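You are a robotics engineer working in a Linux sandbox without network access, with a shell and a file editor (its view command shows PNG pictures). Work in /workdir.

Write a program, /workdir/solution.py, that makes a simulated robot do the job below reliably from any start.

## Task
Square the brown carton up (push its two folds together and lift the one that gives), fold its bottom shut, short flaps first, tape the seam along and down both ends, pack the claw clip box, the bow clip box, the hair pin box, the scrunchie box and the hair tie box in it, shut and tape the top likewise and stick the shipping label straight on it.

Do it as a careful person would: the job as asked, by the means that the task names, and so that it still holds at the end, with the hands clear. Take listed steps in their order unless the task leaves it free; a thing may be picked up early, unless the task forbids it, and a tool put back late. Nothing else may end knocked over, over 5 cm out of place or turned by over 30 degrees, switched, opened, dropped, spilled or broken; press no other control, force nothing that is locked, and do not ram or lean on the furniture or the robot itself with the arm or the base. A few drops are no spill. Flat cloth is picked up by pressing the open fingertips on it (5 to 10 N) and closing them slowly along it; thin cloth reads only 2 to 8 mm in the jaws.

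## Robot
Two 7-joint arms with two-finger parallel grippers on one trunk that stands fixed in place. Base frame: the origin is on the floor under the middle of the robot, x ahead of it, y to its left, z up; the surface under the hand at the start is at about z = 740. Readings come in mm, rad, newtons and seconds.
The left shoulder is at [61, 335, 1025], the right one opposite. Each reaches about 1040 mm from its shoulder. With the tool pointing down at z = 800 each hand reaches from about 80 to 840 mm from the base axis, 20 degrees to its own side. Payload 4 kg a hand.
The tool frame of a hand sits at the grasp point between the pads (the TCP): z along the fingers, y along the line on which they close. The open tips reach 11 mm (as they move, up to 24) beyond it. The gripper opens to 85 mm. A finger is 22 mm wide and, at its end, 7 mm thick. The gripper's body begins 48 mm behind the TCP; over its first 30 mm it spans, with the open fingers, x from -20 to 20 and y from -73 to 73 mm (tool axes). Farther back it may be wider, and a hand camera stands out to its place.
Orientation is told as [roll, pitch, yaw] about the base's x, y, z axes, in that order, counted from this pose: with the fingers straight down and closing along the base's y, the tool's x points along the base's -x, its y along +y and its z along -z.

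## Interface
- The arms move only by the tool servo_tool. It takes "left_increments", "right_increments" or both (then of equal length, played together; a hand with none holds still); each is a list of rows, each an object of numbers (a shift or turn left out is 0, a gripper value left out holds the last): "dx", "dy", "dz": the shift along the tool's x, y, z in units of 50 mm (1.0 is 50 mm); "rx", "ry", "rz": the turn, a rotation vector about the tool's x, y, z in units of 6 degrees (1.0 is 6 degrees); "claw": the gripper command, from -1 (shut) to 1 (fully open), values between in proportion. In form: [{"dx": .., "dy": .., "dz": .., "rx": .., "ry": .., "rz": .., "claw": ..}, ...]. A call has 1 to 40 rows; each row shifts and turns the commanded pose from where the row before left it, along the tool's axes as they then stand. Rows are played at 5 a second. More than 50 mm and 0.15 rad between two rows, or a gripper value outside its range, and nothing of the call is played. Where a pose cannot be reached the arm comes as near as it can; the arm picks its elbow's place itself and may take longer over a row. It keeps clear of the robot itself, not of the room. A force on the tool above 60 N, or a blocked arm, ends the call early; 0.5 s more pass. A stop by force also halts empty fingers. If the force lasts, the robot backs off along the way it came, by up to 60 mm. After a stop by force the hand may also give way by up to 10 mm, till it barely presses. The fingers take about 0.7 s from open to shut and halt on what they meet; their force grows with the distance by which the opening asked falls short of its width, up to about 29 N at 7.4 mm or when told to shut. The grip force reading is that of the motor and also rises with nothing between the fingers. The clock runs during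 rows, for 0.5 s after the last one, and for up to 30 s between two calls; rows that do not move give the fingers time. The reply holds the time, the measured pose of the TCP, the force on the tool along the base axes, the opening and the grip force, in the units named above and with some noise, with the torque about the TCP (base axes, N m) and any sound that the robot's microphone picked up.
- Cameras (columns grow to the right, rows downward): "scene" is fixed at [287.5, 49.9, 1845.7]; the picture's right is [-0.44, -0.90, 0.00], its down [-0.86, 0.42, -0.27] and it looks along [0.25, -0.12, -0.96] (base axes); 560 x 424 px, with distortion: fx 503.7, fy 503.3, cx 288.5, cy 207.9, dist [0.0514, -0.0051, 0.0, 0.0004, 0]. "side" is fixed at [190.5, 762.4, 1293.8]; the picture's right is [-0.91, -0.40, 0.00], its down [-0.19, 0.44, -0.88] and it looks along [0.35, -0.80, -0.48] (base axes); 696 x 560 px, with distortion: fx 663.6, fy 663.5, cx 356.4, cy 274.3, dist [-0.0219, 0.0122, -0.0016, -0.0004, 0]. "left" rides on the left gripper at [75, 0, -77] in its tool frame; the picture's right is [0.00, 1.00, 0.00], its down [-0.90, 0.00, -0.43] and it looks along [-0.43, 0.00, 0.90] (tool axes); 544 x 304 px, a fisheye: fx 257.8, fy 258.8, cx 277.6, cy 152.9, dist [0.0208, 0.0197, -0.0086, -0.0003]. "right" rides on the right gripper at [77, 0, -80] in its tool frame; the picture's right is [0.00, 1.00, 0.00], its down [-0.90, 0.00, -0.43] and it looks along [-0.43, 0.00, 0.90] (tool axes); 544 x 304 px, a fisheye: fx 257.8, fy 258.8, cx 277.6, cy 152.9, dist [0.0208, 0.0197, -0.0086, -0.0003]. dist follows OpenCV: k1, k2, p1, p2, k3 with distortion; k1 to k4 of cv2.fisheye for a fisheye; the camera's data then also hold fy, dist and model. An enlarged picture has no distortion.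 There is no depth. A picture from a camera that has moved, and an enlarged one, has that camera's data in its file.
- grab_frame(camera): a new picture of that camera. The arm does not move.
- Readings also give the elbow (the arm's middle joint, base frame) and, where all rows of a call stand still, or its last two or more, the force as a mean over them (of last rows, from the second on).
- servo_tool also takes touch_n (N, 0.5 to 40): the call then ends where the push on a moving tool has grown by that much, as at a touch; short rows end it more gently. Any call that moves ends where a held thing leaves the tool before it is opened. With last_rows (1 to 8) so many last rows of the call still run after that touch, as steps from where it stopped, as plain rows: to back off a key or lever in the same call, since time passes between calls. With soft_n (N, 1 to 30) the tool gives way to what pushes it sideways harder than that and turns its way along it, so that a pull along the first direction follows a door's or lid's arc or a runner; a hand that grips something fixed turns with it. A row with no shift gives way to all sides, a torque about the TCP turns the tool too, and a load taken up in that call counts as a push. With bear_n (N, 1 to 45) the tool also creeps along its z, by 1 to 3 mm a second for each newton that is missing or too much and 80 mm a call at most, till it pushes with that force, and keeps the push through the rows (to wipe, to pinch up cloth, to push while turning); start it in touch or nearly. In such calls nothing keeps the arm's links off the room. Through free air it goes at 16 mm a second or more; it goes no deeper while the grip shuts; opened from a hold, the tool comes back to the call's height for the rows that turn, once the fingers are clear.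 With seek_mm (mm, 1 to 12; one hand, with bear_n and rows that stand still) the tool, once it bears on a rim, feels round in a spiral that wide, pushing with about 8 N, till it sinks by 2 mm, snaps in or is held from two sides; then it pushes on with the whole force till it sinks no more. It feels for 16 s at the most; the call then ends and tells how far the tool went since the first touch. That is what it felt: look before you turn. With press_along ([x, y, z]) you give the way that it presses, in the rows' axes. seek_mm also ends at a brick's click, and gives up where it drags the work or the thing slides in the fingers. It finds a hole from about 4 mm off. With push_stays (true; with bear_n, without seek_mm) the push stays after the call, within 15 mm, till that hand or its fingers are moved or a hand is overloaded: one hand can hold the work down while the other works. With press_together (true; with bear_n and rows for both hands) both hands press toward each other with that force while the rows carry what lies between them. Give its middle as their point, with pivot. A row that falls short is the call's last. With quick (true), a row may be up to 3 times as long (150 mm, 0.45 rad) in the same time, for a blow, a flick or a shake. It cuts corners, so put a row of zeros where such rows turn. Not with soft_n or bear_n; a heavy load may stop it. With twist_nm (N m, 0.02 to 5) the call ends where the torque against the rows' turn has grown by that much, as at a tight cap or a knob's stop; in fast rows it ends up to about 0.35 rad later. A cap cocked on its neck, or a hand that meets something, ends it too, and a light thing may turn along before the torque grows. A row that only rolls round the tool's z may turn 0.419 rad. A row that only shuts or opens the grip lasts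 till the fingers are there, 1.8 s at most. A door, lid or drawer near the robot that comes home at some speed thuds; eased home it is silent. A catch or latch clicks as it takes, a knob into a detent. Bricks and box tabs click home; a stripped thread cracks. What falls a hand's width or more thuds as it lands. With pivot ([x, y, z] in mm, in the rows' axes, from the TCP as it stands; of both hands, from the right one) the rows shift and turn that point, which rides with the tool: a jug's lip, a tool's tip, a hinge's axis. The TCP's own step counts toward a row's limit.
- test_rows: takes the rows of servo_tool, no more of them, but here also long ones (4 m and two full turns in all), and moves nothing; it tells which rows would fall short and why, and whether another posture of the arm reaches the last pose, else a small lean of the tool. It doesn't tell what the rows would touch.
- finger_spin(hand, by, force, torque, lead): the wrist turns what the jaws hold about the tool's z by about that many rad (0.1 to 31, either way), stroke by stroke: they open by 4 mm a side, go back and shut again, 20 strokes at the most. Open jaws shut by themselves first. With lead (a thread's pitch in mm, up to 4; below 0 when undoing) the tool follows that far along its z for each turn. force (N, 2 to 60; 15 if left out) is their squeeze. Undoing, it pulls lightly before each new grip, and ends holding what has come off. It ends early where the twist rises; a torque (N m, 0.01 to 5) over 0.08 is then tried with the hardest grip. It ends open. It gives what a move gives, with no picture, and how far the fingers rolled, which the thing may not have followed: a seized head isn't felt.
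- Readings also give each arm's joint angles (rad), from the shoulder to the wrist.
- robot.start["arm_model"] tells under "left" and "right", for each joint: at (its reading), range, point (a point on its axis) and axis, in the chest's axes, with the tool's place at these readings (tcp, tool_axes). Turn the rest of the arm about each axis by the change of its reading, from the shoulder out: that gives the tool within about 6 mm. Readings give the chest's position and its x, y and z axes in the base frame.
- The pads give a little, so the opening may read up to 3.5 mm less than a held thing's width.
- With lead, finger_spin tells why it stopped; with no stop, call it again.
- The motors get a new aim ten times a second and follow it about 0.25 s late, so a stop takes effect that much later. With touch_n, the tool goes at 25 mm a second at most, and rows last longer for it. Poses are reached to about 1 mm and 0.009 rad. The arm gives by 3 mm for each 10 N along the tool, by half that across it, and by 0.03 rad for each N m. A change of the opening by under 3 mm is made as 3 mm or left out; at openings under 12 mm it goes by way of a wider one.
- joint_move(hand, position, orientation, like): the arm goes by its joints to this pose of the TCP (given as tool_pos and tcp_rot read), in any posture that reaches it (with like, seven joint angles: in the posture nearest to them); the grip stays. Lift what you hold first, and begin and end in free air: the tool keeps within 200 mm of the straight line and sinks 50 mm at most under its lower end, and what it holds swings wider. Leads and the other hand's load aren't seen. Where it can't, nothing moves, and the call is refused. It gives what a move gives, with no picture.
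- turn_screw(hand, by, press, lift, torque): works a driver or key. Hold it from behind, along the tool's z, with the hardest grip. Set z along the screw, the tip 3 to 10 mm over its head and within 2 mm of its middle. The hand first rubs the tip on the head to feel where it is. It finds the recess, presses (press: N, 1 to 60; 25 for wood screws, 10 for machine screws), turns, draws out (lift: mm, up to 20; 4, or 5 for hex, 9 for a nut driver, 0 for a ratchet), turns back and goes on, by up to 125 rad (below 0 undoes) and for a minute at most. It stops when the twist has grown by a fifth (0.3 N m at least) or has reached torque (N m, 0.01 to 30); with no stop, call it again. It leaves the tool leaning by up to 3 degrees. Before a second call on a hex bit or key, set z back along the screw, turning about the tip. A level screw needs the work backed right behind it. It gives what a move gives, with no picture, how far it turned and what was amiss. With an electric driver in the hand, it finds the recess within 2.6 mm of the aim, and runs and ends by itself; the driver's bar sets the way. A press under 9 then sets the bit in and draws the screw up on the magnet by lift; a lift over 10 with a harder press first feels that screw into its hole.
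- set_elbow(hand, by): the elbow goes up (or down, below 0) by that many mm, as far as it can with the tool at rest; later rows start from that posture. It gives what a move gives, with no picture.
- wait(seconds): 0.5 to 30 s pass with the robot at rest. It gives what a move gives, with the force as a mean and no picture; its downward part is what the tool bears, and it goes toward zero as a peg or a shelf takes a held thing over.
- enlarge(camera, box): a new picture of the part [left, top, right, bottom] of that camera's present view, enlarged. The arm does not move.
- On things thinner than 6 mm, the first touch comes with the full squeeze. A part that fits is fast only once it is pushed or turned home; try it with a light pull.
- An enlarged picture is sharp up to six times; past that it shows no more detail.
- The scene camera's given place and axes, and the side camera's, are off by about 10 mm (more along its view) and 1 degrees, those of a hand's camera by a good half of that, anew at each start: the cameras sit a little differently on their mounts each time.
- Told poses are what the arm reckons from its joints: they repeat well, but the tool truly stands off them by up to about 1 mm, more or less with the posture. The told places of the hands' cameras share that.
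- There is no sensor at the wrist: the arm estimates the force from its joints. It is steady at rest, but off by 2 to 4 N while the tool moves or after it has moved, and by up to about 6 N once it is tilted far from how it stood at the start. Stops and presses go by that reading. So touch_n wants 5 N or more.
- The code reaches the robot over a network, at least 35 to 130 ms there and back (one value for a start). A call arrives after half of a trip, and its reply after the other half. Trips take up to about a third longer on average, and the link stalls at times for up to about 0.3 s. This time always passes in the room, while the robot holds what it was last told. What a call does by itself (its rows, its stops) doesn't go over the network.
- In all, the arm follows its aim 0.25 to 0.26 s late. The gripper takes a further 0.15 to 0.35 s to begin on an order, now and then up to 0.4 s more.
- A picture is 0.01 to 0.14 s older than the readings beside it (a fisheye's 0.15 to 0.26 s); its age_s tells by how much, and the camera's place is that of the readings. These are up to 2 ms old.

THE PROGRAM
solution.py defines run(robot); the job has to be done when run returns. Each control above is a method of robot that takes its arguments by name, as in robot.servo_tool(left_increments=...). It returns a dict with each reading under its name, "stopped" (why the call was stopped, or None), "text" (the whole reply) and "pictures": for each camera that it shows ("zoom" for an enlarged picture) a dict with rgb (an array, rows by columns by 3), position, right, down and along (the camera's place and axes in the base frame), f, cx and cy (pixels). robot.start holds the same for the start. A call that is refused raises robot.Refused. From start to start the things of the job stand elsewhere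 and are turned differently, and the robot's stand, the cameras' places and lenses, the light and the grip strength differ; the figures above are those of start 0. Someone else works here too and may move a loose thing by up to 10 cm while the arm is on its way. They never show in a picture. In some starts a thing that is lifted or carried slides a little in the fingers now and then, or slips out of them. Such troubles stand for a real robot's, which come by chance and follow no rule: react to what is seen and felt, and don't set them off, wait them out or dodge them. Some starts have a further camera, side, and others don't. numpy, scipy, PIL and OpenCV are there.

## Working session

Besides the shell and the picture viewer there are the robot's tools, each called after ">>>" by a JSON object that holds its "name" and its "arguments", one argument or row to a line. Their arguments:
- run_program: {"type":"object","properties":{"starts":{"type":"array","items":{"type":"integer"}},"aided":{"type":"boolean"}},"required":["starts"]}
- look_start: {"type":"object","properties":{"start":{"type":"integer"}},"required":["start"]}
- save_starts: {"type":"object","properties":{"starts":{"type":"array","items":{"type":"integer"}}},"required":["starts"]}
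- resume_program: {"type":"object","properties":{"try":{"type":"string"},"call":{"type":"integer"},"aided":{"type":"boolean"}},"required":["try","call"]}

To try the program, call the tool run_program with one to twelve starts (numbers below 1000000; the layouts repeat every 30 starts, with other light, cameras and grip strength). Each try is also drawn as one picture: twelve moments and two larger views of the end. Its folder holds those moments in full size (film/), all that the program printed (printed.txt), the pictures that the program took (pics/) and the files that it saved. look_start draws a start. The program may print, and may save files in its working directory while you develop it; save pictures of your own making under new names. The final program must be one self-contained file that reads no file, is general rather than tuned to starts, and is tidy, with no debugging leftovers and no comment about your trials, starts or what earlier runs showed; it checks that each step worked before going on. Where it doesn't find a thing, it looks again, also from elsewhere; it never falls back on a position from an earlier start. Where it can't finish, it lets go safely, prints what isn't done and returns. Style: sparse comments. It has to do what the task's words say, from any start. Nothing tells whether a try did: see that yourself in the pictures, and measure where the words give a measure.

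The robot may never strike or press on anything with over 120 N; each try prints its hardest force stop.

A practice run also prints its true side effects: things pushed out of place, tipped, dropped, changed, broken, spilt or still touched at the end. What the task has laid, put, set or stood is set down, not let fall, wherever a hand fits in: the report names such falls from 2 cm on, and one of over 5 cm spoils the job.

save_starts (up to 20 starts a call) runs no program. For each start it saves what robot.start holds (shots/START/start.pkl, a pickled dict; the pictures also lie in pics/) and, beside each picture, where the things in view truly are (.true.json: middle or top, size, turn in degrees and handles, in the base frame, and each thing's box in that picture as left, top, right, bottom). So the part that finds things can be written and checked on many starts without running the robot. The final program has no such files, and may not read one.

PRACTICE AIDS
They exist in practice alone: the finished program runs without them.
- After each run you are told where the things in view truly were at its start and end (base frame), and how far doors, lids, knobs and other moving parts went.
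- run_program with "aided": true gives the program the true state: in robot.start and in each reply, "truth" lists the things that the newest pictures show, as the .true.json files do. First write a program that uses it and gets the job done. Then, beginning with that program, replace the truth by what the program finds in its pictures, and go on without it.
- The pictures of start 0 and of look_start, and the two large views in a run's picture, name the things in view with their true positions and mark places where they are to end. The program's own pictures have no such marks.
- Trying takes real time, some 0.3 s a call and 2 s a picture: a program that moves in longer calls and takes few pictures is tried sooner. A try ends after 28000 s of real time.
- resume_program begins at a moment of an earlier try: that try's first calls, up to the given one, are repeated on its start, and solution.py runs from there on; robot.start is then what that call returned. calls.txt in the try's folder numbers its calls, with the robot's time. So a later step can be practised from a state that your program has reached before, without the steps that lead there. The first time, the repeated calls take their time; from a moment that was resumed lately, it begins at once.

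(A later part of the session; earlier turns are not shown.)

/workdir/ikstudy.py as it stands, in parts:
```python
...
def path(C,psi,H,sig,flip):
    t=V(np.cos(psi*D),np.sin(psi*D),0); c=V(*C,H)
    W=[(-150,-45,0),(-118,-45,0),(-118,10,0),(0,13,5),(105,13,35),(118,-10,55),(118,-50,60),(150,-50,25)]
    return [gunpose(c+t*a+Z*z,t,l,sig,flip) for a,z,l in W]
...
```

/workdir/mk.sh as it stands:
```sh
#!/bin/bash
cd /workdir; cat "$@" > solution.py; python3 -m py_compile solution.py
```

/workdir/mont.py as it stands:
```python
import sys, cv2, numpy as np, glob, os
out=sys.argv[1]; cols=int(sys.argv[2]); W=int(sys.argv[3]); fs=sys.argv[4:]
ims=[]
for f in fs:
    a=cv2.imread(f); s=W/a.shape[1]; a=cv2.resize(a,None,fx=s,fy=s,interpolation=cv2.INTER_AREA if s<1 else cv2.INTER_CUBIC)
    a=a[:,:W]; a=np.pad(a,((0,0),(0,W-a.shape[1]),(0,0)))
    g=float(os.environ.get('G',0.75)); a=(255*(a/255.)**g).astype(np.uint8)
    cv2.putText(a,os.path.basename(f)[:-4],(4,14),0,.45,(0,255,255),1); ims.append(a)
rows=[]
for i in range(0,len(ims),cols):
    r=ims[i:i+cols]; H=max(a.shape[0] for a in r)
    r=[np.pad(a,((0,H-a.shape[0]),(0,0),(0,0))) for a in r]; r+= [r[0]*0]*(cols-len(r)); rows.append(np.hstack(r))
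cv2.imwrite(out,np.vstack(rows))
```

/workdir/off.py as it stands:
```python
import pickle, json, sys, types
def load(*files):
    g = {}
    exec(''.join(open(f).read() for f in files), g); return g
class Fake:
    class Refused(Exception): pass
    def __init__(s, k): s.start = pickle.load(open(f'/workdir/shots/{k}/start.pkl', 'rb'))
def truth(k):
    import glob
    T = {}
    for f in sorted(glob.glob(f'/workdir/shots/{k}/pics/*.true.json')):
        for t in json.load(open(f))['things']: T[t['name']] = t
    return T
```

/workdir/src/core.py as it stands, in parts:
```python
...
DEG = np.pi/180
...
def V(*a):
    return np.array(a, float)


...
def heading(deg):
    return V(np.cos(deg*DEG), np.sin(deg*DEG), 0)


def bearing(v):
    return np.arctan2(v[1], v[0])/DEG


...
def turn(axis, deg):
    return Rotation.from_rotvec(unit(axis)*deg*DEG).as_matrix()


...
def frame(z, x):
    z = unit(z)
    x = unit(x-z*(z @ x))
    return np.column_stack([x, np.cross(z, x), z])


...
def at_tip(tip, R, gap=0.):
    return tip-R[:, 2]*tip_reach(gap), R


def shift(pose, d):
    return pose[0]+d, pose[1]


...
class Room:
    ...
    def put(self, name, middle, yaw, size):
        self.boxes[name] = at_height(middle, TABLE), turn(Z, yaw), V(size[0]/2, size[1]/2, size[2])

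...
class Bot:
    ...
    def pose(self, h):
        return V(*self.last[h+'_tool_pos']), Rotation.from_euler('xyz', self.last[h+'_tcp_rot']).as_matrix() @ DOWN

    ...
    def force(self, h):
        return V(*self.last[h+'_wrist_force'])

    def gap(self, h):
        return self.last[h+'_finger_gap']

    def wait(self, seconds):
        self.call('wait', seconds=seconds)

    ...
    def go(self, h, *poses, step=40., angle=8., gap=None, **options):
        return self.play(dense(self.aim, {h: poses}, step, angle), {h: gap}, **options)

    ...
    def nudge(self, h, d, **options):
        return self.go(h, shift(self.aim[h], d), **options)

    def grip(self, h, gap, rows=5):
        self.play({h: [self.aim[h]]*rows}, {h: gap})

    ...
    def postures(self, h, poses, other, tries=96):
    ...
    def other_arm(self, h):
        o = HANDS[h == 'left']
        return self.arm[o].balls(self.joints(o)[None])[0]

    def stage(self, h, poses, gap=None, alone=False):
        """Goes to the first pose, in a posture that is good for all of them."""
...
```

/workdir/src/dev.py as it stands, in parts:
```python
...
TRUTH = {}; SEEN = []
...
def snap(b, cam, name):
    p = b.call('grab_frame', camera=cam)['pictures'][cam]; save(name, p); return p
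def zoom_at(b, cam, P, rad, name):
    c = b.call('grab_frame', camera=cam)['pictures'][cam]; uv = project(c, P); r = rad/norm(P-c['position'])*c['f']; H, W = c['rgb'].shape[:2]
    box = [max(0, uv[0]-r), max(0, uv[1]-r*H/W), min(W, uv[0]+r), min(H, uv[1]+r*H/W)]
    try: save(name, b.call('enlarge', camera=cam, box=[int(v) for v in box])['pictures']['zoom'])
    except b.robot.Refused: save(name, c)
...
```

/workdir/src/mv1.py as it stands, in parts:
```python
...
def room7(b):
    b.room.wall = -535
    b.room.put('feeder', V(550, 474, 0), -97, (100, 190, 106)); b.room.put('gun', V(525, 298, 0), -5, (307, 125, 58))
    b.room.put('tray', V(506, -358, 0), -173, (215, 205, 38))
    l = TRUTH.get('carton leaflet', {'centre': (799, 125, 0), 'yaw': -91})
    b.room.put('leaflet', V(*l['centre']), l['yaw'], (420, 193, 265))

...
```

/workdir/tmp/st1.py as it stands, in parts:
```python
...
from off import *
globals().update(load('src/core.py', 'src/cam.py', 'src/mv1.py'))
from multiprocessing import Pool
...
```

```bash
cd /workdir && for f in e8 e14 e15 e21 e22 e23 e7 e9 e6c; do echo "#### $f"; cat exp/$f.py; done; cat tools.py; ls runs shots | head -80
```

```text
#### e8
def run(robot):
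    b = Bot(robot); state(b); room7(b)
    c, u = carton_truth()
    b.both((shift(b.aim['left'], -35*u), shift(b.aim['right'], 35*u)), step=8, letting_go=True)
    b.both((shift(b.aim['left'], 140*Z), shift(b.aim['right'], 140*Z))); state(b)
    c, u = carton_truth(); b.room.put('carton', c, bearing(u), (220, 160, 245))
    def pair(a, lift=0): return [shift(flap_pose(at_height(c, 904)-s*u*LONG/2, s*u, a, lean(s*u, Z, 72)), lift*Z) for s in (1, -1)]
    for i, h in enumerate(HANDS): b.stage(h, [p[i] for p in (pair(-25, 90), pair(-25), pair(60), pair(130))], 0, alone=True)
    b.both(pair(-25))
    a0 = -25
    for a in (30, 60, 90, 100, 110, 120, 130, 140):
        b.both(*[pair(x) for x in np.arange(a0+5, a+1, 5)]); state(b, 'a%d' % a); a0 = a
        if max(b.force(h)[2] for h in HANDS) > 12: break
    snap(b, 'side', 'side')
    b.both(*[pair(x) for x in np.arange(a0, 29, -10)]); state(b, 'back')
    b.both(*[pair(x) for x in np.arange(30, a0+1, 10)]); b.wait(15); state(b, 'held')
    b.both(*[pair(x) for x in np.arange(a0, 29, -10)]); state(b, 'back')
    b.both(pair(30, 100)); state(b, 'end');  [snap(b, k, k) for k in ('scene', 'left', 'right')]
#### e14
def gun_pose(roller, G):
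    gx, gy, gz = G.T; s = SLANT*DEG
    return roller+G @ V(-178.5, 30, 3), frame(gx*np.sin(s)-gz*np.cos(s), gx)
def run(robot):
    b = Bot(robot); state(b); room7(b); b.aim['right'] = shift(b.aim['right'], -4*Z)
    c, u = carton_truth(); b.room.put('carton', c, bearing(u), (220, 160, 170)); t = -u; g = np.cross(Z, t)
    def sag(tag):
        b.call('grab_frame', camera='left'); G = TRUTH['blue tape gun']; p, R = b.pose('left'); R0 = gun_pose(V(0, 0, 0), np.eye(3))[1]; A = R @ R0.T
        h, m = (V(*G['handles'][0])-p) @ A, (V(*G['centre'])-p) @ A
        print(tag, 'h', h, 'm', m, 'sag %.1f' % (np.arctan2(h[2]-m[2], m[0]-h[0])/DEG), 'gzz %.2f' % A[2, 2], b.gap('left'), 'F', b.force('left'))
    P = lambda a, z, lam: gun_pose(at_height(c, 909+z)+t*a, gun_axes(t, lam))
    way = [P(-170, 60, 0), P(-150, -40, 0), P(-120, -40, 0), P(-120, 18, 0), P(0, 15, 5), P(105, 15, 30), P(120, 10, 45), P(120, -45, 50), P(140, -45, 25), P(170, 40, 25)]
    G0 = turn(Z, -4.7); roller = V(431, 289, 769)+G0 @ V(234.5, -30, 0)
    A = gun_pose(roller, G0); edge = roller+G0 @ V(0, 112, -29)
    def rolled(a, lift):
        S = turn(G0[:, 0], -a); return gun_pose(edge+S @ (roller-edge)+lift*Z, S @ G0)
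    rise = [rolled(a, 1+a/25) for a in range(5, 51, 5)]+[rolled(50, 120)]
    hang = (at_height(A[0], 1130), gun_pose(roller, gun_axes(heading(10), 0))[1])
    mid = (at_height(c-150*t+130*g, 1150), gun_pose(roller, gun_axes(heading(30), 0))[1])
    print(b.stage('left', [shift(A, 220*Z), A]+rise+[hang, mid]+way, 55, alone=True))
    b.go('left', shift(A, 40*Z)); b.go('left', A, step=12); b.grip('left', 0); sag('grip'); snap(b, 'left', 'g0')
    b.go('left', *rise[:5]); sag('25'); b.go('left', *rise[5:10]); sag('50'); b.go('left', rise[10], step=20); sag('up')
    b.go('left', hang, step=25, angle=5); sag('hang'); b.go('left', mid, way[0], step=25, angle=5); sag('there')
    snap(b, 'left', 'g2'); state(b); snap(b, 'side', 'side')
    print(b.follow('left', b.joints('left')[None], dense(b.aim, {'left': way})['left'], b.other_arm('left')+1e4))
#### e15
def gun_pose(roller, G):
    gx, gy, gz = G.T; s = SLANT*DEG
    return roller+G @ V(-178.5, 30, 3), frame(gx*np.sin(s)-gz*np.cos(s), gx)
def run(robot):
    b = Bot(robot); state(b); room7(b); b.aim['right'] = shift(b.aim['right'], -4*Z)
    c, u = carton_truth(); t = -u; g = np.cross(Z, t); c = at_height(c, 909)
    P = lambda a, z, lam: gun_pose(c+z*Z+t*a, gun_axes(t, lam))
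    def st(tag):
        b.wait(.6); b.call('grab_frame', camera='scene'); k = V(*TRUTH['brown carton inside']['top'])-c
        A = np.array([t, g, Z]); p, R = b.pose('left'); p0, R0 = gun_pose(V(0, 0, 0), np.eye(3))
        print(tag, 'rol', A @ (p-R @ R0.T @ p0-c), 'FL', A @ b.force('left'), 'T %.2f' % (g @ b.last['left_ft_torque']), 'FR', A @ b.force('right'), 'gap', b.gap('left'), 'car', (A @ k)[:2], [TRUTH['brown carton %s bottom flap' % n]['now'] for n in ('front', 'back')])
    sound = lambda: print([l for l in b.last['text'].split('\n') if 'sound' in l.lower() or 'heard' in l.lower()])
    b.go('left', P(-150, -45, 0), step=20); b.go('left', P(-130, -45, 0), step=5); st('near')
    for a in (-124, -118, -112): b.go('left', P(a, -45, 0), step=3); st(a)
    b.go('left', P(-112, 0, 0), step=4); st('edge')
    b.go('left', P(-116, 12, 0), P(-112, 20, 0), P(-100, 20, 0), step=3); st('over')
    b.go('left', P(-100, 10, 0), step=3); st('down')
    b.go('left', P(-45, 10, 0), step=5); st('half')
    R = lean(g, Z, 55); H = touching(c+10*t-58*g, Z, R)
    R = frame(R[:, 2], t); H = at_tip(c+10*t-58*g+4*Z, R)
    b.nudge('right', 25*Z, step=6); st('lifted')
    b.go('right', shift(H, 25*Z), step=10, gap=0); b.go('right', shift(H, -6*Z), step=4); st('held')
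    snap(b, 'side', 's0')
    b.go('left', P(20, 10, 10), P(95, 10, 40), step=5); st('end')
    b.go('left', P(108, 11, 43), P(119, 6, 46), P(117, -6, 48), step=3); st('round')
    b.go('left', P(117, -48, 50), step=4); st('low'); zoom_at(b, 'side', c+115*t-25*Z, 70, 'z0')
    for lam in (40, 32, 26, 20, 14):
        b.go('left', P(117, -48, lam), step=4, angle=2); sound(); st('lam %d' % lam)
        if lam in (32, 20): zoom_at(b, 'side', c+115*t-25*Z, 70, 'z%d' % lam)
    b.go('left', P(150, -48, 20), step=4); sound(); st('off'); zoom_at(b, 'side', c+115*t-25*Z, 70, 'z3')
#### e21
def gun_pose(roller, G, slant=20):
    gx, gy, gz = G.T; s = slant*DEG
    return roller+G @ V(-181, 30, 3), frame(gx*np.sin(s)-gz*np.cos(s), gx)
def run(robot):
    b = Bot(robot); b.room.wall = -535
    b.stage('right', [(V(450, -330, 1050), b.aim['right'][1])])
    b.stage('left', [viewpoint(V(480, 230, 740), -Z, 380, X)]); snap(b, 'left', 'l0')
    G = TRUTH['blue tape gun']; G0 = turn(Z, G['yaw']); roller = at_height(G['handles'][0], 769)+G0 @ V(237.5, -30, 0)
    R0 = gun_pose(V(0, 0, 0), np.eye(3))[1]
    def sag(tag):
        b.call('grab_frame', camera='left'); G = TRUTH['blue tape gun']; p, R = b.pose('left'); A = R @ R0.T
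        h, m = (V(*G['handles'][0])-p) @ A, (V(*G['centre'])-p) @ A; s = np.arctan2(h[2]-m[2], m[0]-h[0])/DEG
        print(tag, 'h', h, 'm', m, 'sag %.1f' % s, b.gap('left'), b.last['left_grip_force']); return s
    A = gun_pose(roller, G0, 8)
    t = heading(30); g = np.cross(Z, t); spot = at_height(roller, 752.5)+V(-100, -90, 0)
    P = lambda z, s=18: gun_pose(spot+z*Z, gun_axes(t, 45), 20+s)
    b.stage('left', [shift(A, 220*Z), A, shift(A, 300*Z), P(200), P(0)], 55, alone=True)
    b.go('left', shift(A, 40*Z)); b.go('left', A, step=12); b.grip('left', 0); sag('grip'); snap(b, 'left', 'l0')
    for k in range(4): b.nudge('left', 35*Z, step=8); sag('lift')
    b.go('left', shift(A, 300*Z), step=20); s = sag('up'); snap(b, 'left', 'l1'); snap(b, 'side', 's2')
    b.go('left', P(200, s), step=25, angle=5); s = sag('hang'); snap(b, 'left', 'l2')
    b.go('left', P(20, s), step=20); out = []
    for z in (15, 5, 0, -5, -10, -15, -20, -25, -30, 10):
        b.go('left', P(z, s), step=3); b.wait(.6); out.append('%d: %.1f %.2f %.1f' % (z, b.force('left')[2], g @ b.last['left_ft_torque'], b.gap('left')))
    print(' | '.join(out)); sag('after'); snap(b, 'side', 's0')
    b.go('left', P(200, s), step=25); b.go('left', shift(A, 300*Z), step=25, angle=5); sag('level'); b.go('left', shift(A, 120*Z), step=20)
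    b.go('left', shift(A, 1*Z), step=6); sag('down'); b.grip('left', 50); b.nudge('left', 150*Z); snap(b, 'left', 'l3'); print(TRUTH['blue tape gun'], G)
#### e22
def gun_pose(roller, G):
    gx, gy, gz = G.T; s = SLANT*DEG
    return roller+G @ V(-181, 30, 3), frame(gx*np.sin(s)-gz*np.cos(s), gx)
def run(robot):
    b = Bot(robot); room7(b); b.aim['right'] = shift(b.aim['right'], -4*Z)
    t = heading(45); g = np.cross(Z, t); c = V(495, -14.5, 909)
    P = lambda a, z, lam: gun_pose(c+z*Z+t*a, gun_axes(t, lam))
    b.aim['left'] = shift(b.aim['left'], -3.7*Z)
    n = [0]
    def st(tag):
        heard = [l for l in b.last['text'].split('\n') if 'heard' in l.lower()]
        b.wait(.6); zoom_at(b, 'side', c+115*t-30*Z, 70, 'z%d' % n[0]); n[0] += 1; k = V(*TRUTH['brown carton inside']['top'])-c
        A = np.array([t, g, Z]); p, R = b.pose('left'); p0, R0 = gun_pose(V(0, 0, 0), np.eye(3))
        print(n[0]-1, tag, 'rol', A @ (p-R @ R0.T @ p0-c), 'FL', A @ b.force('left'), 'T %.2f' % (g @ b.last['left_ft_torque']), 'FR', A @ b.force('right'), 'gap', b.gap('left'), 'car', (A @ k)[:2], heard)
    b.nudge('right', -4*Z, step=2)
    b.go('left', P(104, 8, 50), P(112, 13, 52), P(124, 8, 57), P(126, -14, 62), P(108, -16, 62), P(108, -60, 62), step=3); st('low')
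    for lam in (54, 48, 44, 40, 36, 32, 28):
        b.go('left', P(107+(62-lam)*.15, -60, lam), step=4, angle=2); cut = 'snap' in b.last['text']; st(lam)
        if cut: break
    b.go('left', P(150, -60, lam), step=4); st('off')
    b.go('left', P(150, 60, 20), step=20); b.go('left', shift(P(100, 60, 0), V(-50, 300, 0)))
    b.nudge('right', 60*Z-20*g, step=10)
    b.room.put('carton', c, 45, (220, 160, 170))
    b.stage('right', [(c+130*t+55*Z, frame(-Z, t))], 85); snap(b, 'right', 'r0'); zoom_at(b, 'right', c+108*t-20*Z, 60, 'r1')
#### e23
def gun_pose(roller, G):
    gx, gy, gz = G.T; s = SLANT*DEG
    return roller+G @ V(-181, 30, 3), frame(gx*np.sin(s)-gz*np.cos(s), gx)
def run(robot):
    b = Bot(robot); room7(b); c = V(498, -16, 909); b.room.put('carton', c, 45, (220, 160, 170))
    b.stage('right', [(V(480, -250, 1080), frame(-Z, X))], 85)
    G0 = turn(Z, -4.7); A = gun_pose(V(431, 289, 769)+G0 @ V(237.5, -30, 0), G0)
    b.go('left', shift(A, 300*Z), step=25, angle=5); b.go('left', shift(A, 60*Z), step=20); b.go('left', shift(A, Z), step=6); b.grip('left', 50); b.nudge('left', 220*Z)
    L = V(531, 478, 815)
    b.stage('left', [viewpoint(L, -Z, 230, X)], 85); snap(b, 'left', 'l0'); print(TRUTH['shipping label'], TRUTH.get('label feeder'))
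    b.stage('left', [viewpoint(L, V(.3, 1, -.6), 260, Z)], 85); snap(b, 'left', 'l1'); zoom_at(b, 'left', L, 110, 'l2')
    zoom_at(b, 'side', L, 110, 's0'); zoom_at(b, 'side', V(790, 60, 880), 130, 's1'); zoom_at(b, 'scene', V(770, 60, 850), 140, 's2')
#### e7
def run(robot):
    b = Bot(robot); state(b); room7(b)
    t = TRUTH['brown carton']; c = at_height(t['centre'], TABLE); u = heading(t['yaw']); th = TRUTH['brown carton left wall']['now']
    b.both((shift(b.aim['left'], 200*Z), shift(b.aim['right'], 120*Z)))
    c = c+u*SHORT/2*np.cos(th*DEG)+Z*78
    b.room.put('carton', c, t['yaw'], (220, 240, 160))
    tip_over(b, c, u, V(480, 20, TABLE+FLAP+HIGH/2+1), -Y)
    state(b, 'end'); [snap(b, k, k) for k in ('scene', 'side', 'left', 'right')]
    for n in TRUTH:
        if 'carton' in n: print(n[13:], *[TRUTH[n].get(k, '') for k in ('centre', 'top', 'pivot', 'now', 'foot_top_z')])
#### e9
def run(robot):
    b = Bot(robot); state(b); room7(b)
    c, u = carton_truth(); b.room.put('carton', c, bearing(u), (220, 160, 240))
    fold_long(b, c, -u, 910)
    [snap(b, k, k) for k in ('scene', 'side', 'left', 'right')]
    for n in TRUTH:
        if 'flap' in n and n in SEEN: print(n[13:], *[TRUTH[n].get(k, '') for k in ('centre', 'pivot', 'now')])
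#### e6c
def run(robot):
    b = Bot(robot); b.grab('scene'); print('arm_model' in robot.start)
    t = b.truth['brown carton']; c = V(*t['centre'][:2], TABLE); u = heading(t['yaw']); th = b.truth['brown carton left wall']['now']
    b.go2((b.p['left']+200*Z, None), (b.p['right']+120*Z, None))
    c = c+u*SHORT/2*np.cos(th*D)+Z*78
    tip_over(b, c, u, V(480, 20, TABLE+FLAP+HIGH/2+3), -Y)
    state(b, 'end'); b.grab('scene', 'sc'); b.grab('side', 'si'); b.grab('left', 'l'); b.grab('right', 'r')
    for n in b.truth:
        if 'carton' in n: print(n[13:], *[b.truth[n].get(k, '') for k in ('centre', 'top', 'pivot', 'now', 'foot_top_z')])
exec(open('/workdir/src/base0.py').read())
import json, glob
def L(f): return pickle.load(open(f,'rb'))
def ortho(c, z, x0, x1, y0, y1, s=2., grid=20):
    xs=np.arange(x1,x0,-1/s); ys=np.arange(y1,y0,-1/s)
    P=np.stack(np.broadcast_arrays(xs[:,None],ys[None],z),-1); uv=project(c,P).astype(np.float32)
    im=cv2.remap(c['rgb'],uv[...,0],uv[...,1],cv2.INTER_CUBIC)[:,:,::-1].copy()
    if grid:
        for x in range(int(np.ceil(x0/grid))*grid,int(x1),grid):
            r=min(int((x1-x)*s),im.shape[0]-1); im[r,::4]=(255,255,0); cv2.putText(im,str(x),(0,r),0,.35,(0,255,255))
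        for y in range(int(np.ceil(y0/grid))*grid,int(y1),grid):
            r=min(int((y1-y)*s),im.shape[1]-1); im[::4,r]=(255,255,0); cv2.putText(im,str(y),(r,10),0,.35,(0,255,255))
    return im
def tri(obs):
    A=np.zeros((3,3));b=np.zeros(3)
    for c,uv in obs:
        d=rays(c,uv); M=np.eye(3)-np.outer(d,d); A+=M; b+=M@c['position']
    P=np.linalg.solve(A,b); return P,[project(c,P)-uv for c,uv in obs]
exec(open('/workdir/src/kin0.py').read())
exec(open('/workdir/src/calib0.py').read())
runs:
003_start0
004_start0
005_start9
006_start9
007_start7
008_start7
009_start7
010_start0
010_start7
011_start7
012_start7
013_start7
014_start7
015_start7
016_start7
017_start7
018_start7
019_start7
020_start7
021_start7
022_start7
023_start7
024_start7
025_start7
026_start7
027_start7
028_start7
029_start7
030_start7
031_start7
032_start7
033_start1
033_start2
033_start3
033_start7
034_start1
035_start1
036_start7
037_start7
038_start7

shots:
0
1
10
11
12
13
14
15
16
17
18
19
2
20
21
22
23
24
25
26
27
28
29
3
4
5
6
7
8
9
```

View /workdir/start0/pics/000_scene.png

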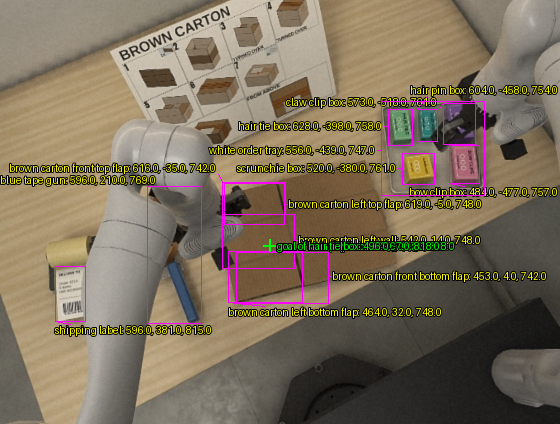

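```bash
cd /workdir && ls runs/038_start7 && python3 mont.py tmp/m.png 3 1500 runs/038_start7/l0.png runs/038_start7/l1.png runs/038_start7/l2.png runs/038_start7/s0.png runs/038_start7/s1.png runs/038_start7/s2.png; python3 -c "
import json,glob
from off import *
T=truth(7)
for n,t in T.items(): print(n, {k:v for k,v in t.items() if k not in('name','box')})
"
```

```text
calls.txt
film
film.png
l0.pkl
l0.png
l1.pkl
l1.png
l2.pkl
l2.png
pics
printed.txt
s0.pkl
s0.png
s1.pkl
s1.png
s2.pkl
s2.png
solution.py
brown carton {'centre': [469.0, 49.0, 742.0], 'size': [210.0, 91.0, 4.0], 'yaw': -96.0, 'tilt': 0, 'foot_top_z': [740.0, 743.0]}
claw clip box {'centre': [562.0, -418.0, 761.0], 'size': [85.0, 46.0, 34.0], 'yaw': -171.0, 'tilt': 0, 'foot_top_z': [744.0, 778.0]}
brown carton inside {'top': [430.0, 54.0, 818.0], 'size': [198.0, 138.0], 'yaw': -96.0}
bow clip box {'centre': [464.0, -428.0, 757.0], 'size': [80.0, 50.0, 26.0], 'yaw': -176.0, 'tilt': 0, 'foot_top_z': [744.0, 770.0]}
hair pin box {'centre': [557.0, -350.0, 754.0], 'size': [70.0, 36.0, 20.0], 'yaw': -175.0, 'tilt': 0, 'foot_top_z': [744.0, 764.0]}
scrunchie box {'centre': [446.0, -326.0, 761.0], 'size': [54.0, 54.0, 34.0], 'yaw': -169.0, 'tilt': 0, 'foot_top_z': [744.0, 778.0]}
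hair tie box {'centre': [548.0, -287.0, 758.0], 'size': [75.0, 40.0, 28.0], 'yaw': -172.0, 'tilt': 0, 'foot_top_z': [744.0, 772.0]}
shipping label {'centre': [531.0, 478.0, 815.0], 'size': [70.0, 100.0, 0.0], 'yaw': -97.0, 'tilt': 0, 'foot_top_z': [813.0, 816.0]}
white order tray {'centre': [506.0, -358.0, 747.0], 'size': [215.0, 205.0, 14.0], 'yaw': -173.0, 'tilt': 0, 'foot_top_z': [740.0, 754.0]}
brown carton left wall {'centre': [472.0, 79.0, 748.0], 'moves': 'turns', 'axis': [-0.99, 0.11, 0.0], 'pivot': [464.0, 5.0, 749.0], 'now': 2.0, 'shut_open': [90.0, 0.0]}
brown carton left bottom flap {'centre': [393.0, 88.0, 748.0], 'handles': [[361.0, 68.0, 749.0]], 'moves': 'turns', 'axis': [-0.11, -0.99, 0.03], 'pivot': [431.0, 84.0, 748.0], 'now': 0.0, 'shut_open': [90.0, 0.0]}
brown carton front bottom flap {'centre': [386.0, 59.0, 742.0], 'handles': [[360.0, 96.0, 742.0]], 'moves': 'turns', 'axis': [0.11, 0.99, 0.0], 'pivot': [424.0, 55.0, 742.0], 'now': 0.0, 'shut_open': [90.0, 0.0]}
brown carton left top flap {'centre': [552.0, 70.0, 748.0], 'handles': [[581.0, 67.0, 748.0]], 'moves': 'turns', 'axis': [0.11, 0.99, -0.03], 'pivot': [514.0, 75.0, 748.0], 'now': 0.0, 'shut_open': [90.0, 0.0]}
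brown carton front top flap {'centre': [552.0, 40.0, 742.0], 'handles': [[582.0, 37.0, 742.0]], 'moves': 'turns', 'axis': [-0.11, -0.99, 0.0], 'pivot': [514.0, 44.0, 742.0], 'now': 0.0, 'shut_open': [90.0, 0.0]}
brown carton back wall {'centre': [452.0, -100.0, 751.0], 'moves': 'turns', 'axis': [-0.99, 0.11, 0.0], 'pivot': [440.0, -204.0, 749.0], 'now': 178.0, 'shut_open': [90.0, 0.0]}
brown carton back bottom flap {'centre': [369.0, -90.0, 751.0], 'handles': [[335.0, -121.0, 751.0]], 'moves': 'turns', 'axis': [-0.11, -0.99, 0.0], 'pivot': [407.0, -94.0, 751.0], 'now': 0.0, 'shut_open': [90.0, 0.0]}
```

View /workdir/tmp/m.png

```text
read_image /workdir/tmp/m.png failed: ret.returncode=1, ret.stderr=b'convert: the picture is 4500x2711 pixels; each side may be at most 4096\n'
```

```bash
cd /workdir && cat mont.py; python3 mont.py tmp/m.png 3 500 runs/038_start7/l0.png runs/038_start7/l1.png runs/038_start7/l2.png runs/038_start7/s0.png runs/038_start7/s1.png runs/038_start7/s2.png
```

```text
import sys, cv2, numpy as np, glob, os
out=sys.argv[1]; cols=int(sys.argv[2]); W=int(sys.argv[3]); fs=sys.argv[4:]
ims=[]
for f in fs:
    a=cv2.imread(f); s=W/a.shape[1]; a=cv2.resize(a,None,fx=s,fy=s,interpolation=cv2.INTER_AREA if s<1 else cv2.INTER_CUBIC)
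    a=a[:,:W]; a=np.pad(a,((0,0),(0,W-a.shape[1]),(0,0)))
    g=float(os.environ.get('G',0.75)); a=(255*(a/255.)**g).astype(np.uint8)
    cv2.putText(a,os.path.basename(f)[:-4],(4,14),0,.45,(0,255,255),1); ims.append(a)
rows=[]
for i in range(0,len(ims),cols):
    r=ims[i:i+cols]; H=max(a.shape[0] for a in r)
    r=[np.pad(a,((0,H-a.shape[0]),(0,0),(0,0))) for a in r]; r+= [r[0]*0]*(cols-len(r)); rows.append(np.hstack(r))
cv2.imwrite(out,np.vstack(rows))
```

View /workdir/tmp/m.png

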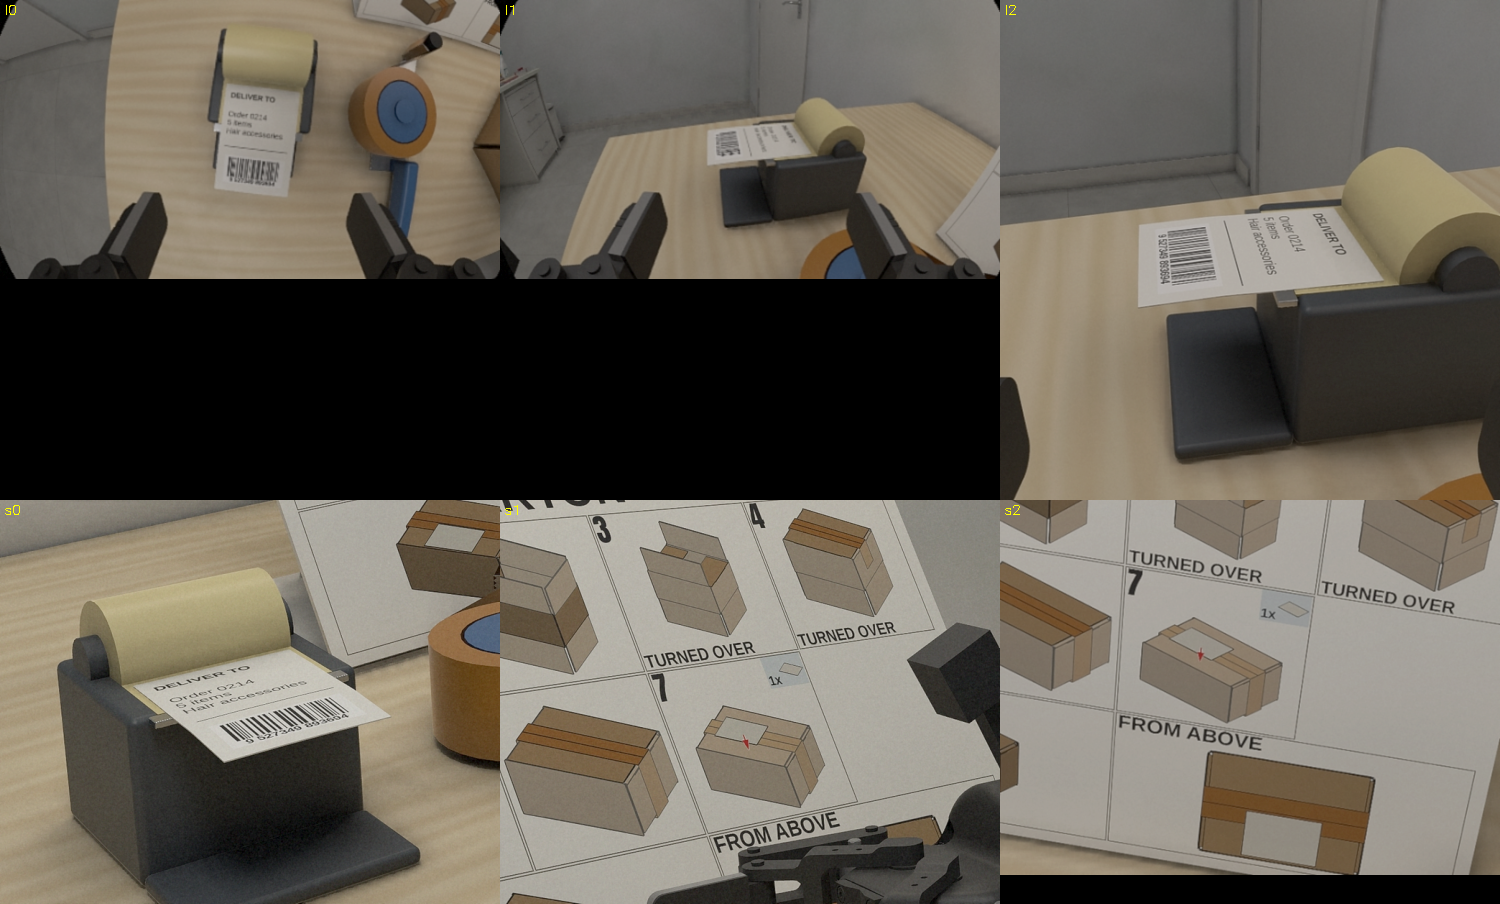

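```bash
cd /workdir
cat tmp/st1.py; cat > tmp/st2.py <<'E'
import sys; sys.path.insert(0,'/workdir')
from off import *
G=load('src/core.py','src/cam.py'); globals().update(G)
np.set_printoptions(precision=0,suppress=True,linewidth=200)
b=Bot(Fake(7)); a=b.arm['left']; print(a.points, a.tcp, a.low/DEG, a.high/DEG)
for k in range(30):
    b=Bot(Fake(k)); T=truth(k)
    if 'shipping label' not in T: print(k,'no label'); continue
    L=T['shipping label']; c=V(*L['centre']); ax=heading(L['yaw']+90); s=np.cross(Z,ax)
    b.room.put('feeder',c+ax*60,bearing(ax),(110,100,106))
    g=T.get('blue tape gun')
    if g: b.room.put('gun',V(*g['centre']),g['yaw'],(307,125,58))
    out=[]
    for be,pt in ((0,0),(0,15),(45,0),(45,15),(90,0),(90,15)):
        d=heading(bearing(ax)-be); z=d*np.cos(pt*DEG)-Z*np.sin(pt*DEG)
        tip=c-ax*(32 if be<60 else 35)+s*(0 if be<30 else 18)
        m=[]
        for sg in (1,-1):
            R=frame(z,sg*np.cross(Z,d)); P=at_tip(tip,R)
            Q,mm=b.postures('left',[shift(P,-60*d+100*Z),shift(P,-50*d),P,shift(P,-60*ax+100*Z)],b.other_arm('left')+1e4)
            m.append(int(mm.max()) if len(mm) else -99)
        out.append('%4d%4d'%tuple(m))
    print(k,c[:2],'%4d'%bearing(ax),'|'.join(out))
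E
python3 tmp/st2.py
```

```text
import sys; sys.path.insert(0, '/workdir')
from off import *
globals().update(load('src/core.py', 'src/cam.py', 'src/mv1.py'))
from multiprocessing import Pool
def job(a):
    cx, cy, psi, top = a
    b = Bot(Fake(7)); b.room.wall = -535
    c = V(cx, cy, 0); t = heading(psi)
    P = lambda a, z, lam: gun_pose(at_height(c, top+z)+t*a, gun_axes(t, lam))
    way = [P(-150, 60, 0), P(-150, -40, 0), P(-120, -40, 0), P(-120, 18, 0), P(0, 15, 5), P(105, 15, 30), P(120, 10, 45), P(120, -45, 50), P(140, -45, 25), P(170, 40, 25)]
    Q, m = b.postures('left', way, b.other_arm('left')+1e4, 64)
    return m.max() if len(m) else -999
if __name__ == '__main__':
    with Pool() as p:
        for top in (909, 835):
            for psi in (0, 20, 40, 60, 75, 90):
                A = [(cx, cy, psi, top) for cy in (-120, -40, 40) for cx in (400, 460, 520, 580)]
                r = np.array(p.map(job, A)).reshape(3, 4)
                print(top, psi, ' | '.join(' '.join('%4.0f' % max(v, -99) for v in row) for row in r))
[[  60.  330.  896.]
 [  62.  335. 1025.]
 [ 150.  307. 1214.]
 [ 232.  267. 1404.]
 [ 379.  129. 1353.]
 [ 456.   61. 1326.]
 [ 456.   61. 1159.]] [ 456.   61. 1017.] [-175. -126. -175.    2. -175. -117. -175.] [175. 126. 175. 145. 175. 117. 175.]
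0 [596. 381.]  -17    6   6| -99 -99|  17  17|  69  69| -99 -99| -99 -99
1 [467. 376.]  -10  -99 -99| -99 -99|  17  17|  69  69|  16  16|  53  52
2 [471. 407.]  -22   17  17| -99   0|  17  17|  70  69| -99 -99| -99 -99
3 [509. 334.]    9  -99 -99| -99 -99|   8   8|-2056-2036|  17  17|  69  70
4 [600. 380.]  -20   17  17|   7   8|  17  17|  69  70| -99 -99| -99 -99
5 [524. 439.]   16  -99 -99| -99 -99|  17  17|  30  30|  17  17|  69  69
6 [502. 393.]   25  -99 -99| -99 -99| -99 -99| -99 -99|  17  17|  70  69
7 [531. 478.]   -7  -99 -99| -99 -99|  17  17|  69  70| -99 -99| -99 -99
8 [541. 439.]   -1  -99 -99| -99 -99|  17  17|  69  69| -99 -99|  26  26
9 [480. 457.]  -10  -99 -99| -99 -99|  17  17|  70  69| -99 -99| -99 -99
10 [502. 423.]  -14  -99 -99| -99 -99|  17  17|  69  69| -99 -99| -99 -99
11 [651. 509.]  -14   17  17|  69  70|  17  17|  69  70| -99 -99| -99 -99
12 [614. 347.]   -7  -99 -99| -99 -99|  17  17|  69  70| -99 -99|  21  20
13 [477. 453.]  -13    7   7| -99 -99|  17  17|  69  70| -99 -99| -99 -99
14 [534. 466.]   10  -99 -99| -99 -99|  17  17|  69  69|  17  17|  69  69
15 [437. 361.]   -3  -99 -99| -99 -99|  17  17|  54  52|  17  17|  69  70
16 [555. 476.]  -20   17  17|  57  57|  17  17|  69  70| -99 -99| -99 -99
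17 [484. 403.]   -4  -99 -99| -99 -99|  16  17|  69  70|  17  17|  59  57
18 [604. 439.]   -8    0  -4| -99 -99|  17  17|  69  70| -99 -99| -99 -99
19 [606. 362.]    6  -99 -99| -99 -99|  17  17|  65  65|  17  17|  69  69
20 [632. 326.]   25   17  17|  30  30| -99 -99| -99 -99|  17  17|  70  69
21 [451. 472.]    6  -99 -99| -99 -99|  17  17|  69  69|  17  17|  64  60
22 [577. 378.]  -35   17  17|  69  70|  17  17|  69  70| -99 -99| -99 -99
23 [552. 383.]  -32   17  17|  57  58|  17  17|  69  69| -99 -99| -99 -99
24 [541. 519.]  -18   17  17|  69  69|  17  17|  69  69| -99 -99| -99 -99
25 [575. 288.]  -12  -99 -99| -99 -99|  17  17|  70  69|  17  17|  61  59
26 [607. 346.]   16  -99 -99| -99 -99|  17  17|   3   3|  17  17|  69  69
27 [436. 317.]  -26  -99 -99| -99 -99|  17  17|  69  69| -99 -99|  22  22
28 [487. 503.]  -12   17  17|  20  20|  17  17|  69  69| -99 -99| -99 -99
29 [608. 419.]   -5  -99 -99| -99 -99|  17  17|  70  69| -99 -99| -99 -99
```

```bash
cd /workdir && cat > exp/e24.py <<'E'
def run(robot):
    b = Bot(robot); room7(b); c = V(507, -30, 909); b.room.put('carton', c, 48, (220, 160, 170))
    L = V(531, 478, 815); ax = heading(-7); s = np.cross(Z, ax)
    d = heading(-7-45); pt = 15; z = d*np.cos(pt*DEG)-Z*np.sin(pt*DEG)
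    R = frame(z, np.cross(Z, d)); tip = L-ax*33+s*12; P = at_tip(tip, R)
    n = [0]
    def st(tag):
        heard = [l for l in b.last['text'].split('\n') if 'heard' in l.lower()]
        p = b.pose('left')[0]; zoom_at(b, 'side', p+R[:, 2]*40, 90, 'z%d' % n[0]); n[0] += 1; l = TRUTH['shipping label']
        print(n[0]-1, tag, 'p', p, 'F', b.force('left'), b.gap('left'), l['centre'], l['yaw'], l['tilt'], l['foot_top_z'], TRUTH.get('label feeder', {}).get('centre'), heard)
    b.stage('left', [shift(P, -80*d+120*Z), shift(P, -60*z), P, shift(P, -60*ax+100*Z)], 30)
    b.go('left', shift(P, -60*z)); b.go('left', P, step=10); st('at')
    b.grip('left', 0); st('grip'); snap(b, 'left', 'l0')
    b.nudge('left', -10*ax+10*Z, step=4); st('10')
    b.nudge('left', -15*ax+15*Z, step=4); st('25')
    b.nudge('left', -25*ax+25*Z, step=4); st('50')
    b.nudge('left', -25*ax+50*Z, step=10); st('up'); snap(b, 'left', 'l1')
E
./mk.sh src/core.py src/cam.py src/dev.py src/mv1.py exp/e24.py; tail -3 runs/038_start7/calls.txt
```

```text
270 435.3 s enlarge
271 435.4 s grab_frame
272 435.5 s enlarge
```

>>> {"name": "resume_program", "arguments": {
  "try": "038_start7",
  "call": 272,
  "aided": true
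}}

```text
start 7: the program ran to its end; ended at 464 s after 23 calls; force stops 0; side effects: ct label is still touched; picture: runs/039_start7/film.png
truly, at the start (base frame, mm): brown carton middle [469.0, 49.0, 742.0], turned -96.0 degrees; claw clip box middle [562.0, -418.0, 761.0], turned -171.0 degrees; brown carton inside top [430.0, 54.0, 818.0], turned -96.0 degrees; bow clip box middle [464.0, -428.0, 757.0], turned -176.0 degrees; hair pin box middle [557.0, -350.0, 754.0], turned -175.0 degrees; scrunchie box middle [446.0, -326.0, 761.0], turned -169.0 degrees; hair tie box middle [548.0, -287.0, 758.0], turned -172.0 degrees; shipping label middle [531.0, 478.0, 815.0], turned -97.0 degrees; white order tray middle [506.0, -358.0, 747.0], turned -173.0 degrees; brown carton left wall middle [472.0, 79.0, 748.0], turned to 2.0 degrees (shut 90.0, open 0.0); brown carton left bottom flap middle [393.0, 88.0, 748.0], turned to 0.0 degrees (shut 90.0, open 0.0); brown carton front bottom flap middle [386.0, 59.0, 742.0], turned to 0.0 degrees (shut 90.0, open 0.0); brown carton left top flap middle [552.0, 70.0, 748.0], turned to 0.0 degrees (shut 90.0, open 0.0); brown carton front top flap middle [552.0, 40.0, 742.0], turned to 0.0 degrees (shut 90.0, open 0.0); brown carton back wall middle [452.0, -100.0, 751.0], turned to 178.0 degrees (shut 90.0, open 0.0); brown carton back bottom flap middle [369.0, -90.0, 751.0], turned to 0.0 degrees (shut 90.0, open 0.0)
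truly, at the end (base frame, mm): brown carton middle [455.0, 25.0, 861.0], turned -133.0 degrees; claw clip box middle [562.0, -418.0, 761.0], turned -171.0 degrees; brown carton inside top [510.0, -28.0, 901.0], turned -133.0 degrees; bow clip box middle [464.0, -428.0, 757.0], turned -176.0 degrees; hair pin box middle [557.0, -350.0, 754.0], turned -175.0 degrees; scrunchie box middle [446.0, -326.0, 761.0], turned -169.0 degrees; hair tie box middle [548.0, -287.0, 758.0], turned -172.0 degrees; shipping label middle [453.0, 490.0, 901.0], turned -99.0 degrees; label feeder middle [565.0, 474.0, 793.0], turned -97.0 degrees; brown carton right bottom flap middle [463.0, -78.0, 903.0], turned to 89.7 degrees (shut 90.0, open 0.0); brown carton right wall middle [437.0, -106.0, 861.0], turned to 90.2 degrees (shut 90.0, open 0.0); brown carton back bottom flap middle [539.0, -54.0, 907.0], turned to 89.9 degrees (shut 90.0, open 0.0); brown carton back wall middle [567.0, -80.0, 861.0], turned to 89.8 degrees (shut 90.0, open 0.0); brown carton front bottom flap middle [482.0, -1.0, 907.0], turned to 90.0 degrees (shut 90.0, open 0.0); blue tape gun middle [527.0, 300.0, 769.0], turned -5.0 degrees; brown carton left bottom flap middle [558.0, 22.0, 903.0], turned to 89.7 degrees (shut 90.0, open 0.0)
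truly, parts that move: brown carton left wall turns from 90 (shut) to 0 (open) degrees: 2 at the start, 2 to 90.2 on the way, 90.2 at the end; brown carton left bottom flap turns from 90 (shut) to 0 (open) degrees: 0 at the start, 0 to 89.7 on the way, 89.7 at the end; brown carton front bottom flap turns from 90 (shut) to 0 (open) degrees: 0 at the start, 0 to 90 on the way, 90 at the end; brown carton left top flap turns from 90 (shut) to 0 (open) degrees: 0 at the start, 0 to 0 on the way, -0 at the end; brown carton front top flap turns from 90 (shut) to 0 (open) degrees: 0 at the start, 0 to 1.5 on the way, 1.5 at the end; brown carton back wall turns from 90 (shut) to 0 (open) degrees: 178 at the start, 89.8 to 178 on the way, 89.8 at the end; brown carton back bottom flap turns from 90 (shut) to 0 (open) degrees: 0 at the start, 0 to 89.9 on the way, 89.9 at the end; brown carton right bottom flap turns from 90 (shut) to 0 (open) degrees: 89.7 at the start, 89.7 to 89.7 on the way, 89.7 at the end
    joint_move left t=448 [-1.25, 0.93, -0.1, 1.6, -0.94, 1.59, 1.01]
0 at p [485.4 512.5 821.5] F [ 0.7 -0.7  3.3] 30.0 [531.0, 478.0, 815.0] -97.0 0 [813.0, 816.0] [565.0, 474.0, 793.0] []
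1 grip p [485.8 511.9 824. ] F [ 1.6 -1.6  6.3] 1.7 [531.0, 478.0, 820.0] -97.0 0 [815.0, 826.0] [565.0, 474.0, 793.0] []
2 10 p [475.5 514.1 831.9] F [ 0.3 -2.9  2.4] 0.5 [521.0, 479.0, 824.0] -99.0 11 [814.0, 833.0] [565.0, 474.0, 793.0] []
3 25 p [459.8 516.2 847.4] F [ 1.3 -2.4  0.4] 0.5 [504.0, 483.0, 832.0] -99.0 18 [815.0, 849.0] [565.0, 474.0, 793.0] []
4 50 p [434.9 518.6 872.1] F [ 1.7 -2.4  2.8] 0.5 [477.0, 487.0, 851.0] -99.0 24 [828.0, 873.0] [565.0, 474.0, 793.0] []
5 up p [410.  521.6 922.5] F [ 0.4 -2.3  1.4] 0.5 [453.0, 490.0, 901.0] -99.0 24 [879.0, 924.0] [565.0, 474.0, 793.0] []
```

```bash
cd /workdir && R=runs/039_start7; python3 mont.py tmp/m.png 4 350 $R/z[0-5].png $R/l0.png $R/l1.png
```

```text
(no output)
```

View /workdir/tmp/m.png

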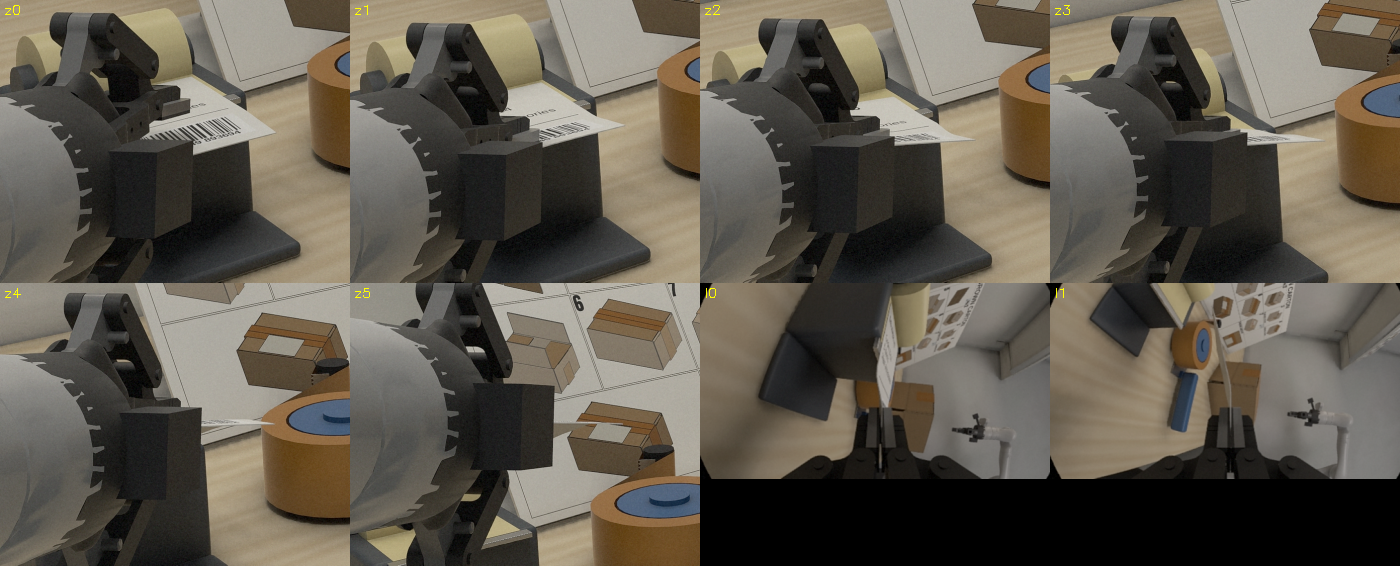

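```bash
cd /workdir && cat > exp/e25.py <<'E'
def run(robot):
    b = Bot(robot); room7(b); c = V(510, -28, 909); t = heading(47); g = np.cross(Z, t); b.room.put('carton', c, 47, (220, 160, 170))
    R0 = b.aim['left'][1]; nrm = R0[:, 1]*np.sign(R0[2, 1]); F0 = frame(nrm, heading(-9))
    def held(z, phi, a=-33):
        F = turn(g, phi) @ frame(Z, t); return at_tip(c+a*t+(39+12)*g+z*Z, F @ F0.T @ R0)
    n = [0]
    def st(tag):
        heard = [l for l in b.last['text'].split('\n') if 'heard' in l.lower()]
        b.wait(.5); zoom_at(b, 'side', c+39*g, 90, 'z%d' % n[0]); n[0] += 1; l = TRUTH['shipping label']; A = np.array([t, g, Z])
        print(n[0]-1, tag, 'FL', A @ b.force('left'), 'FR', A @ b.force('right'), b.gap('left'), A @ (V(*l['centre'])-c), l['yaw']+90, l['tilt'], l['foot_top_z'], heard)
    RR = frame(-Z, t); press = lambda a, z: at_tip(c+a*t+39*g+z*Z, RR, 30)
    b.stage('right', [shift(press(38, 90), -120*g+60*t), press(38, 90), press(38, 0), press(-40, 0)], 30)
    b.nudge('left', 100*Z)
    print(b.stage('left', [held(110, 25), held(20, 25), shift(held(20, 25), -80*held(20, 25)[1][:, 2])], alone=True)); st('over')
    b.go('left', held(50, 25), step=10); st('50')
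    b.go('left', held(22, 25), step=5); st('22')
    b.go('right', press(38, 90), press(38, 15)); b.go('right', press(38, -4), step=4); st('pressed')
    b.go('right', press(10, -4), step=4); st('wiped')
    b.grip('left', 14); st('opened')
    z = b.aim['left'][1][:, 2]
    b.nudge('left', -20*z, step=4); st('out20')
    b.nudge('left', -40*z, step=6, letting_go=True); st('out60')
    b.nudge('left', -60*z+60*Z)
    b.go('right', press(-44, -4), step=5); st('wiped')
    b.go('right', press(-44, 60), shift(press(38, 150), -120*g+60*t)); st('end'); print(TRUTH['shipping label'])
E
./mk.sh src/core.py src/cam.py src/dev.py src/mv1.py exp/e25.py; tail -1 runs/039_start7/calls.txt
```

```text
295 463.5 s grab_frame
```

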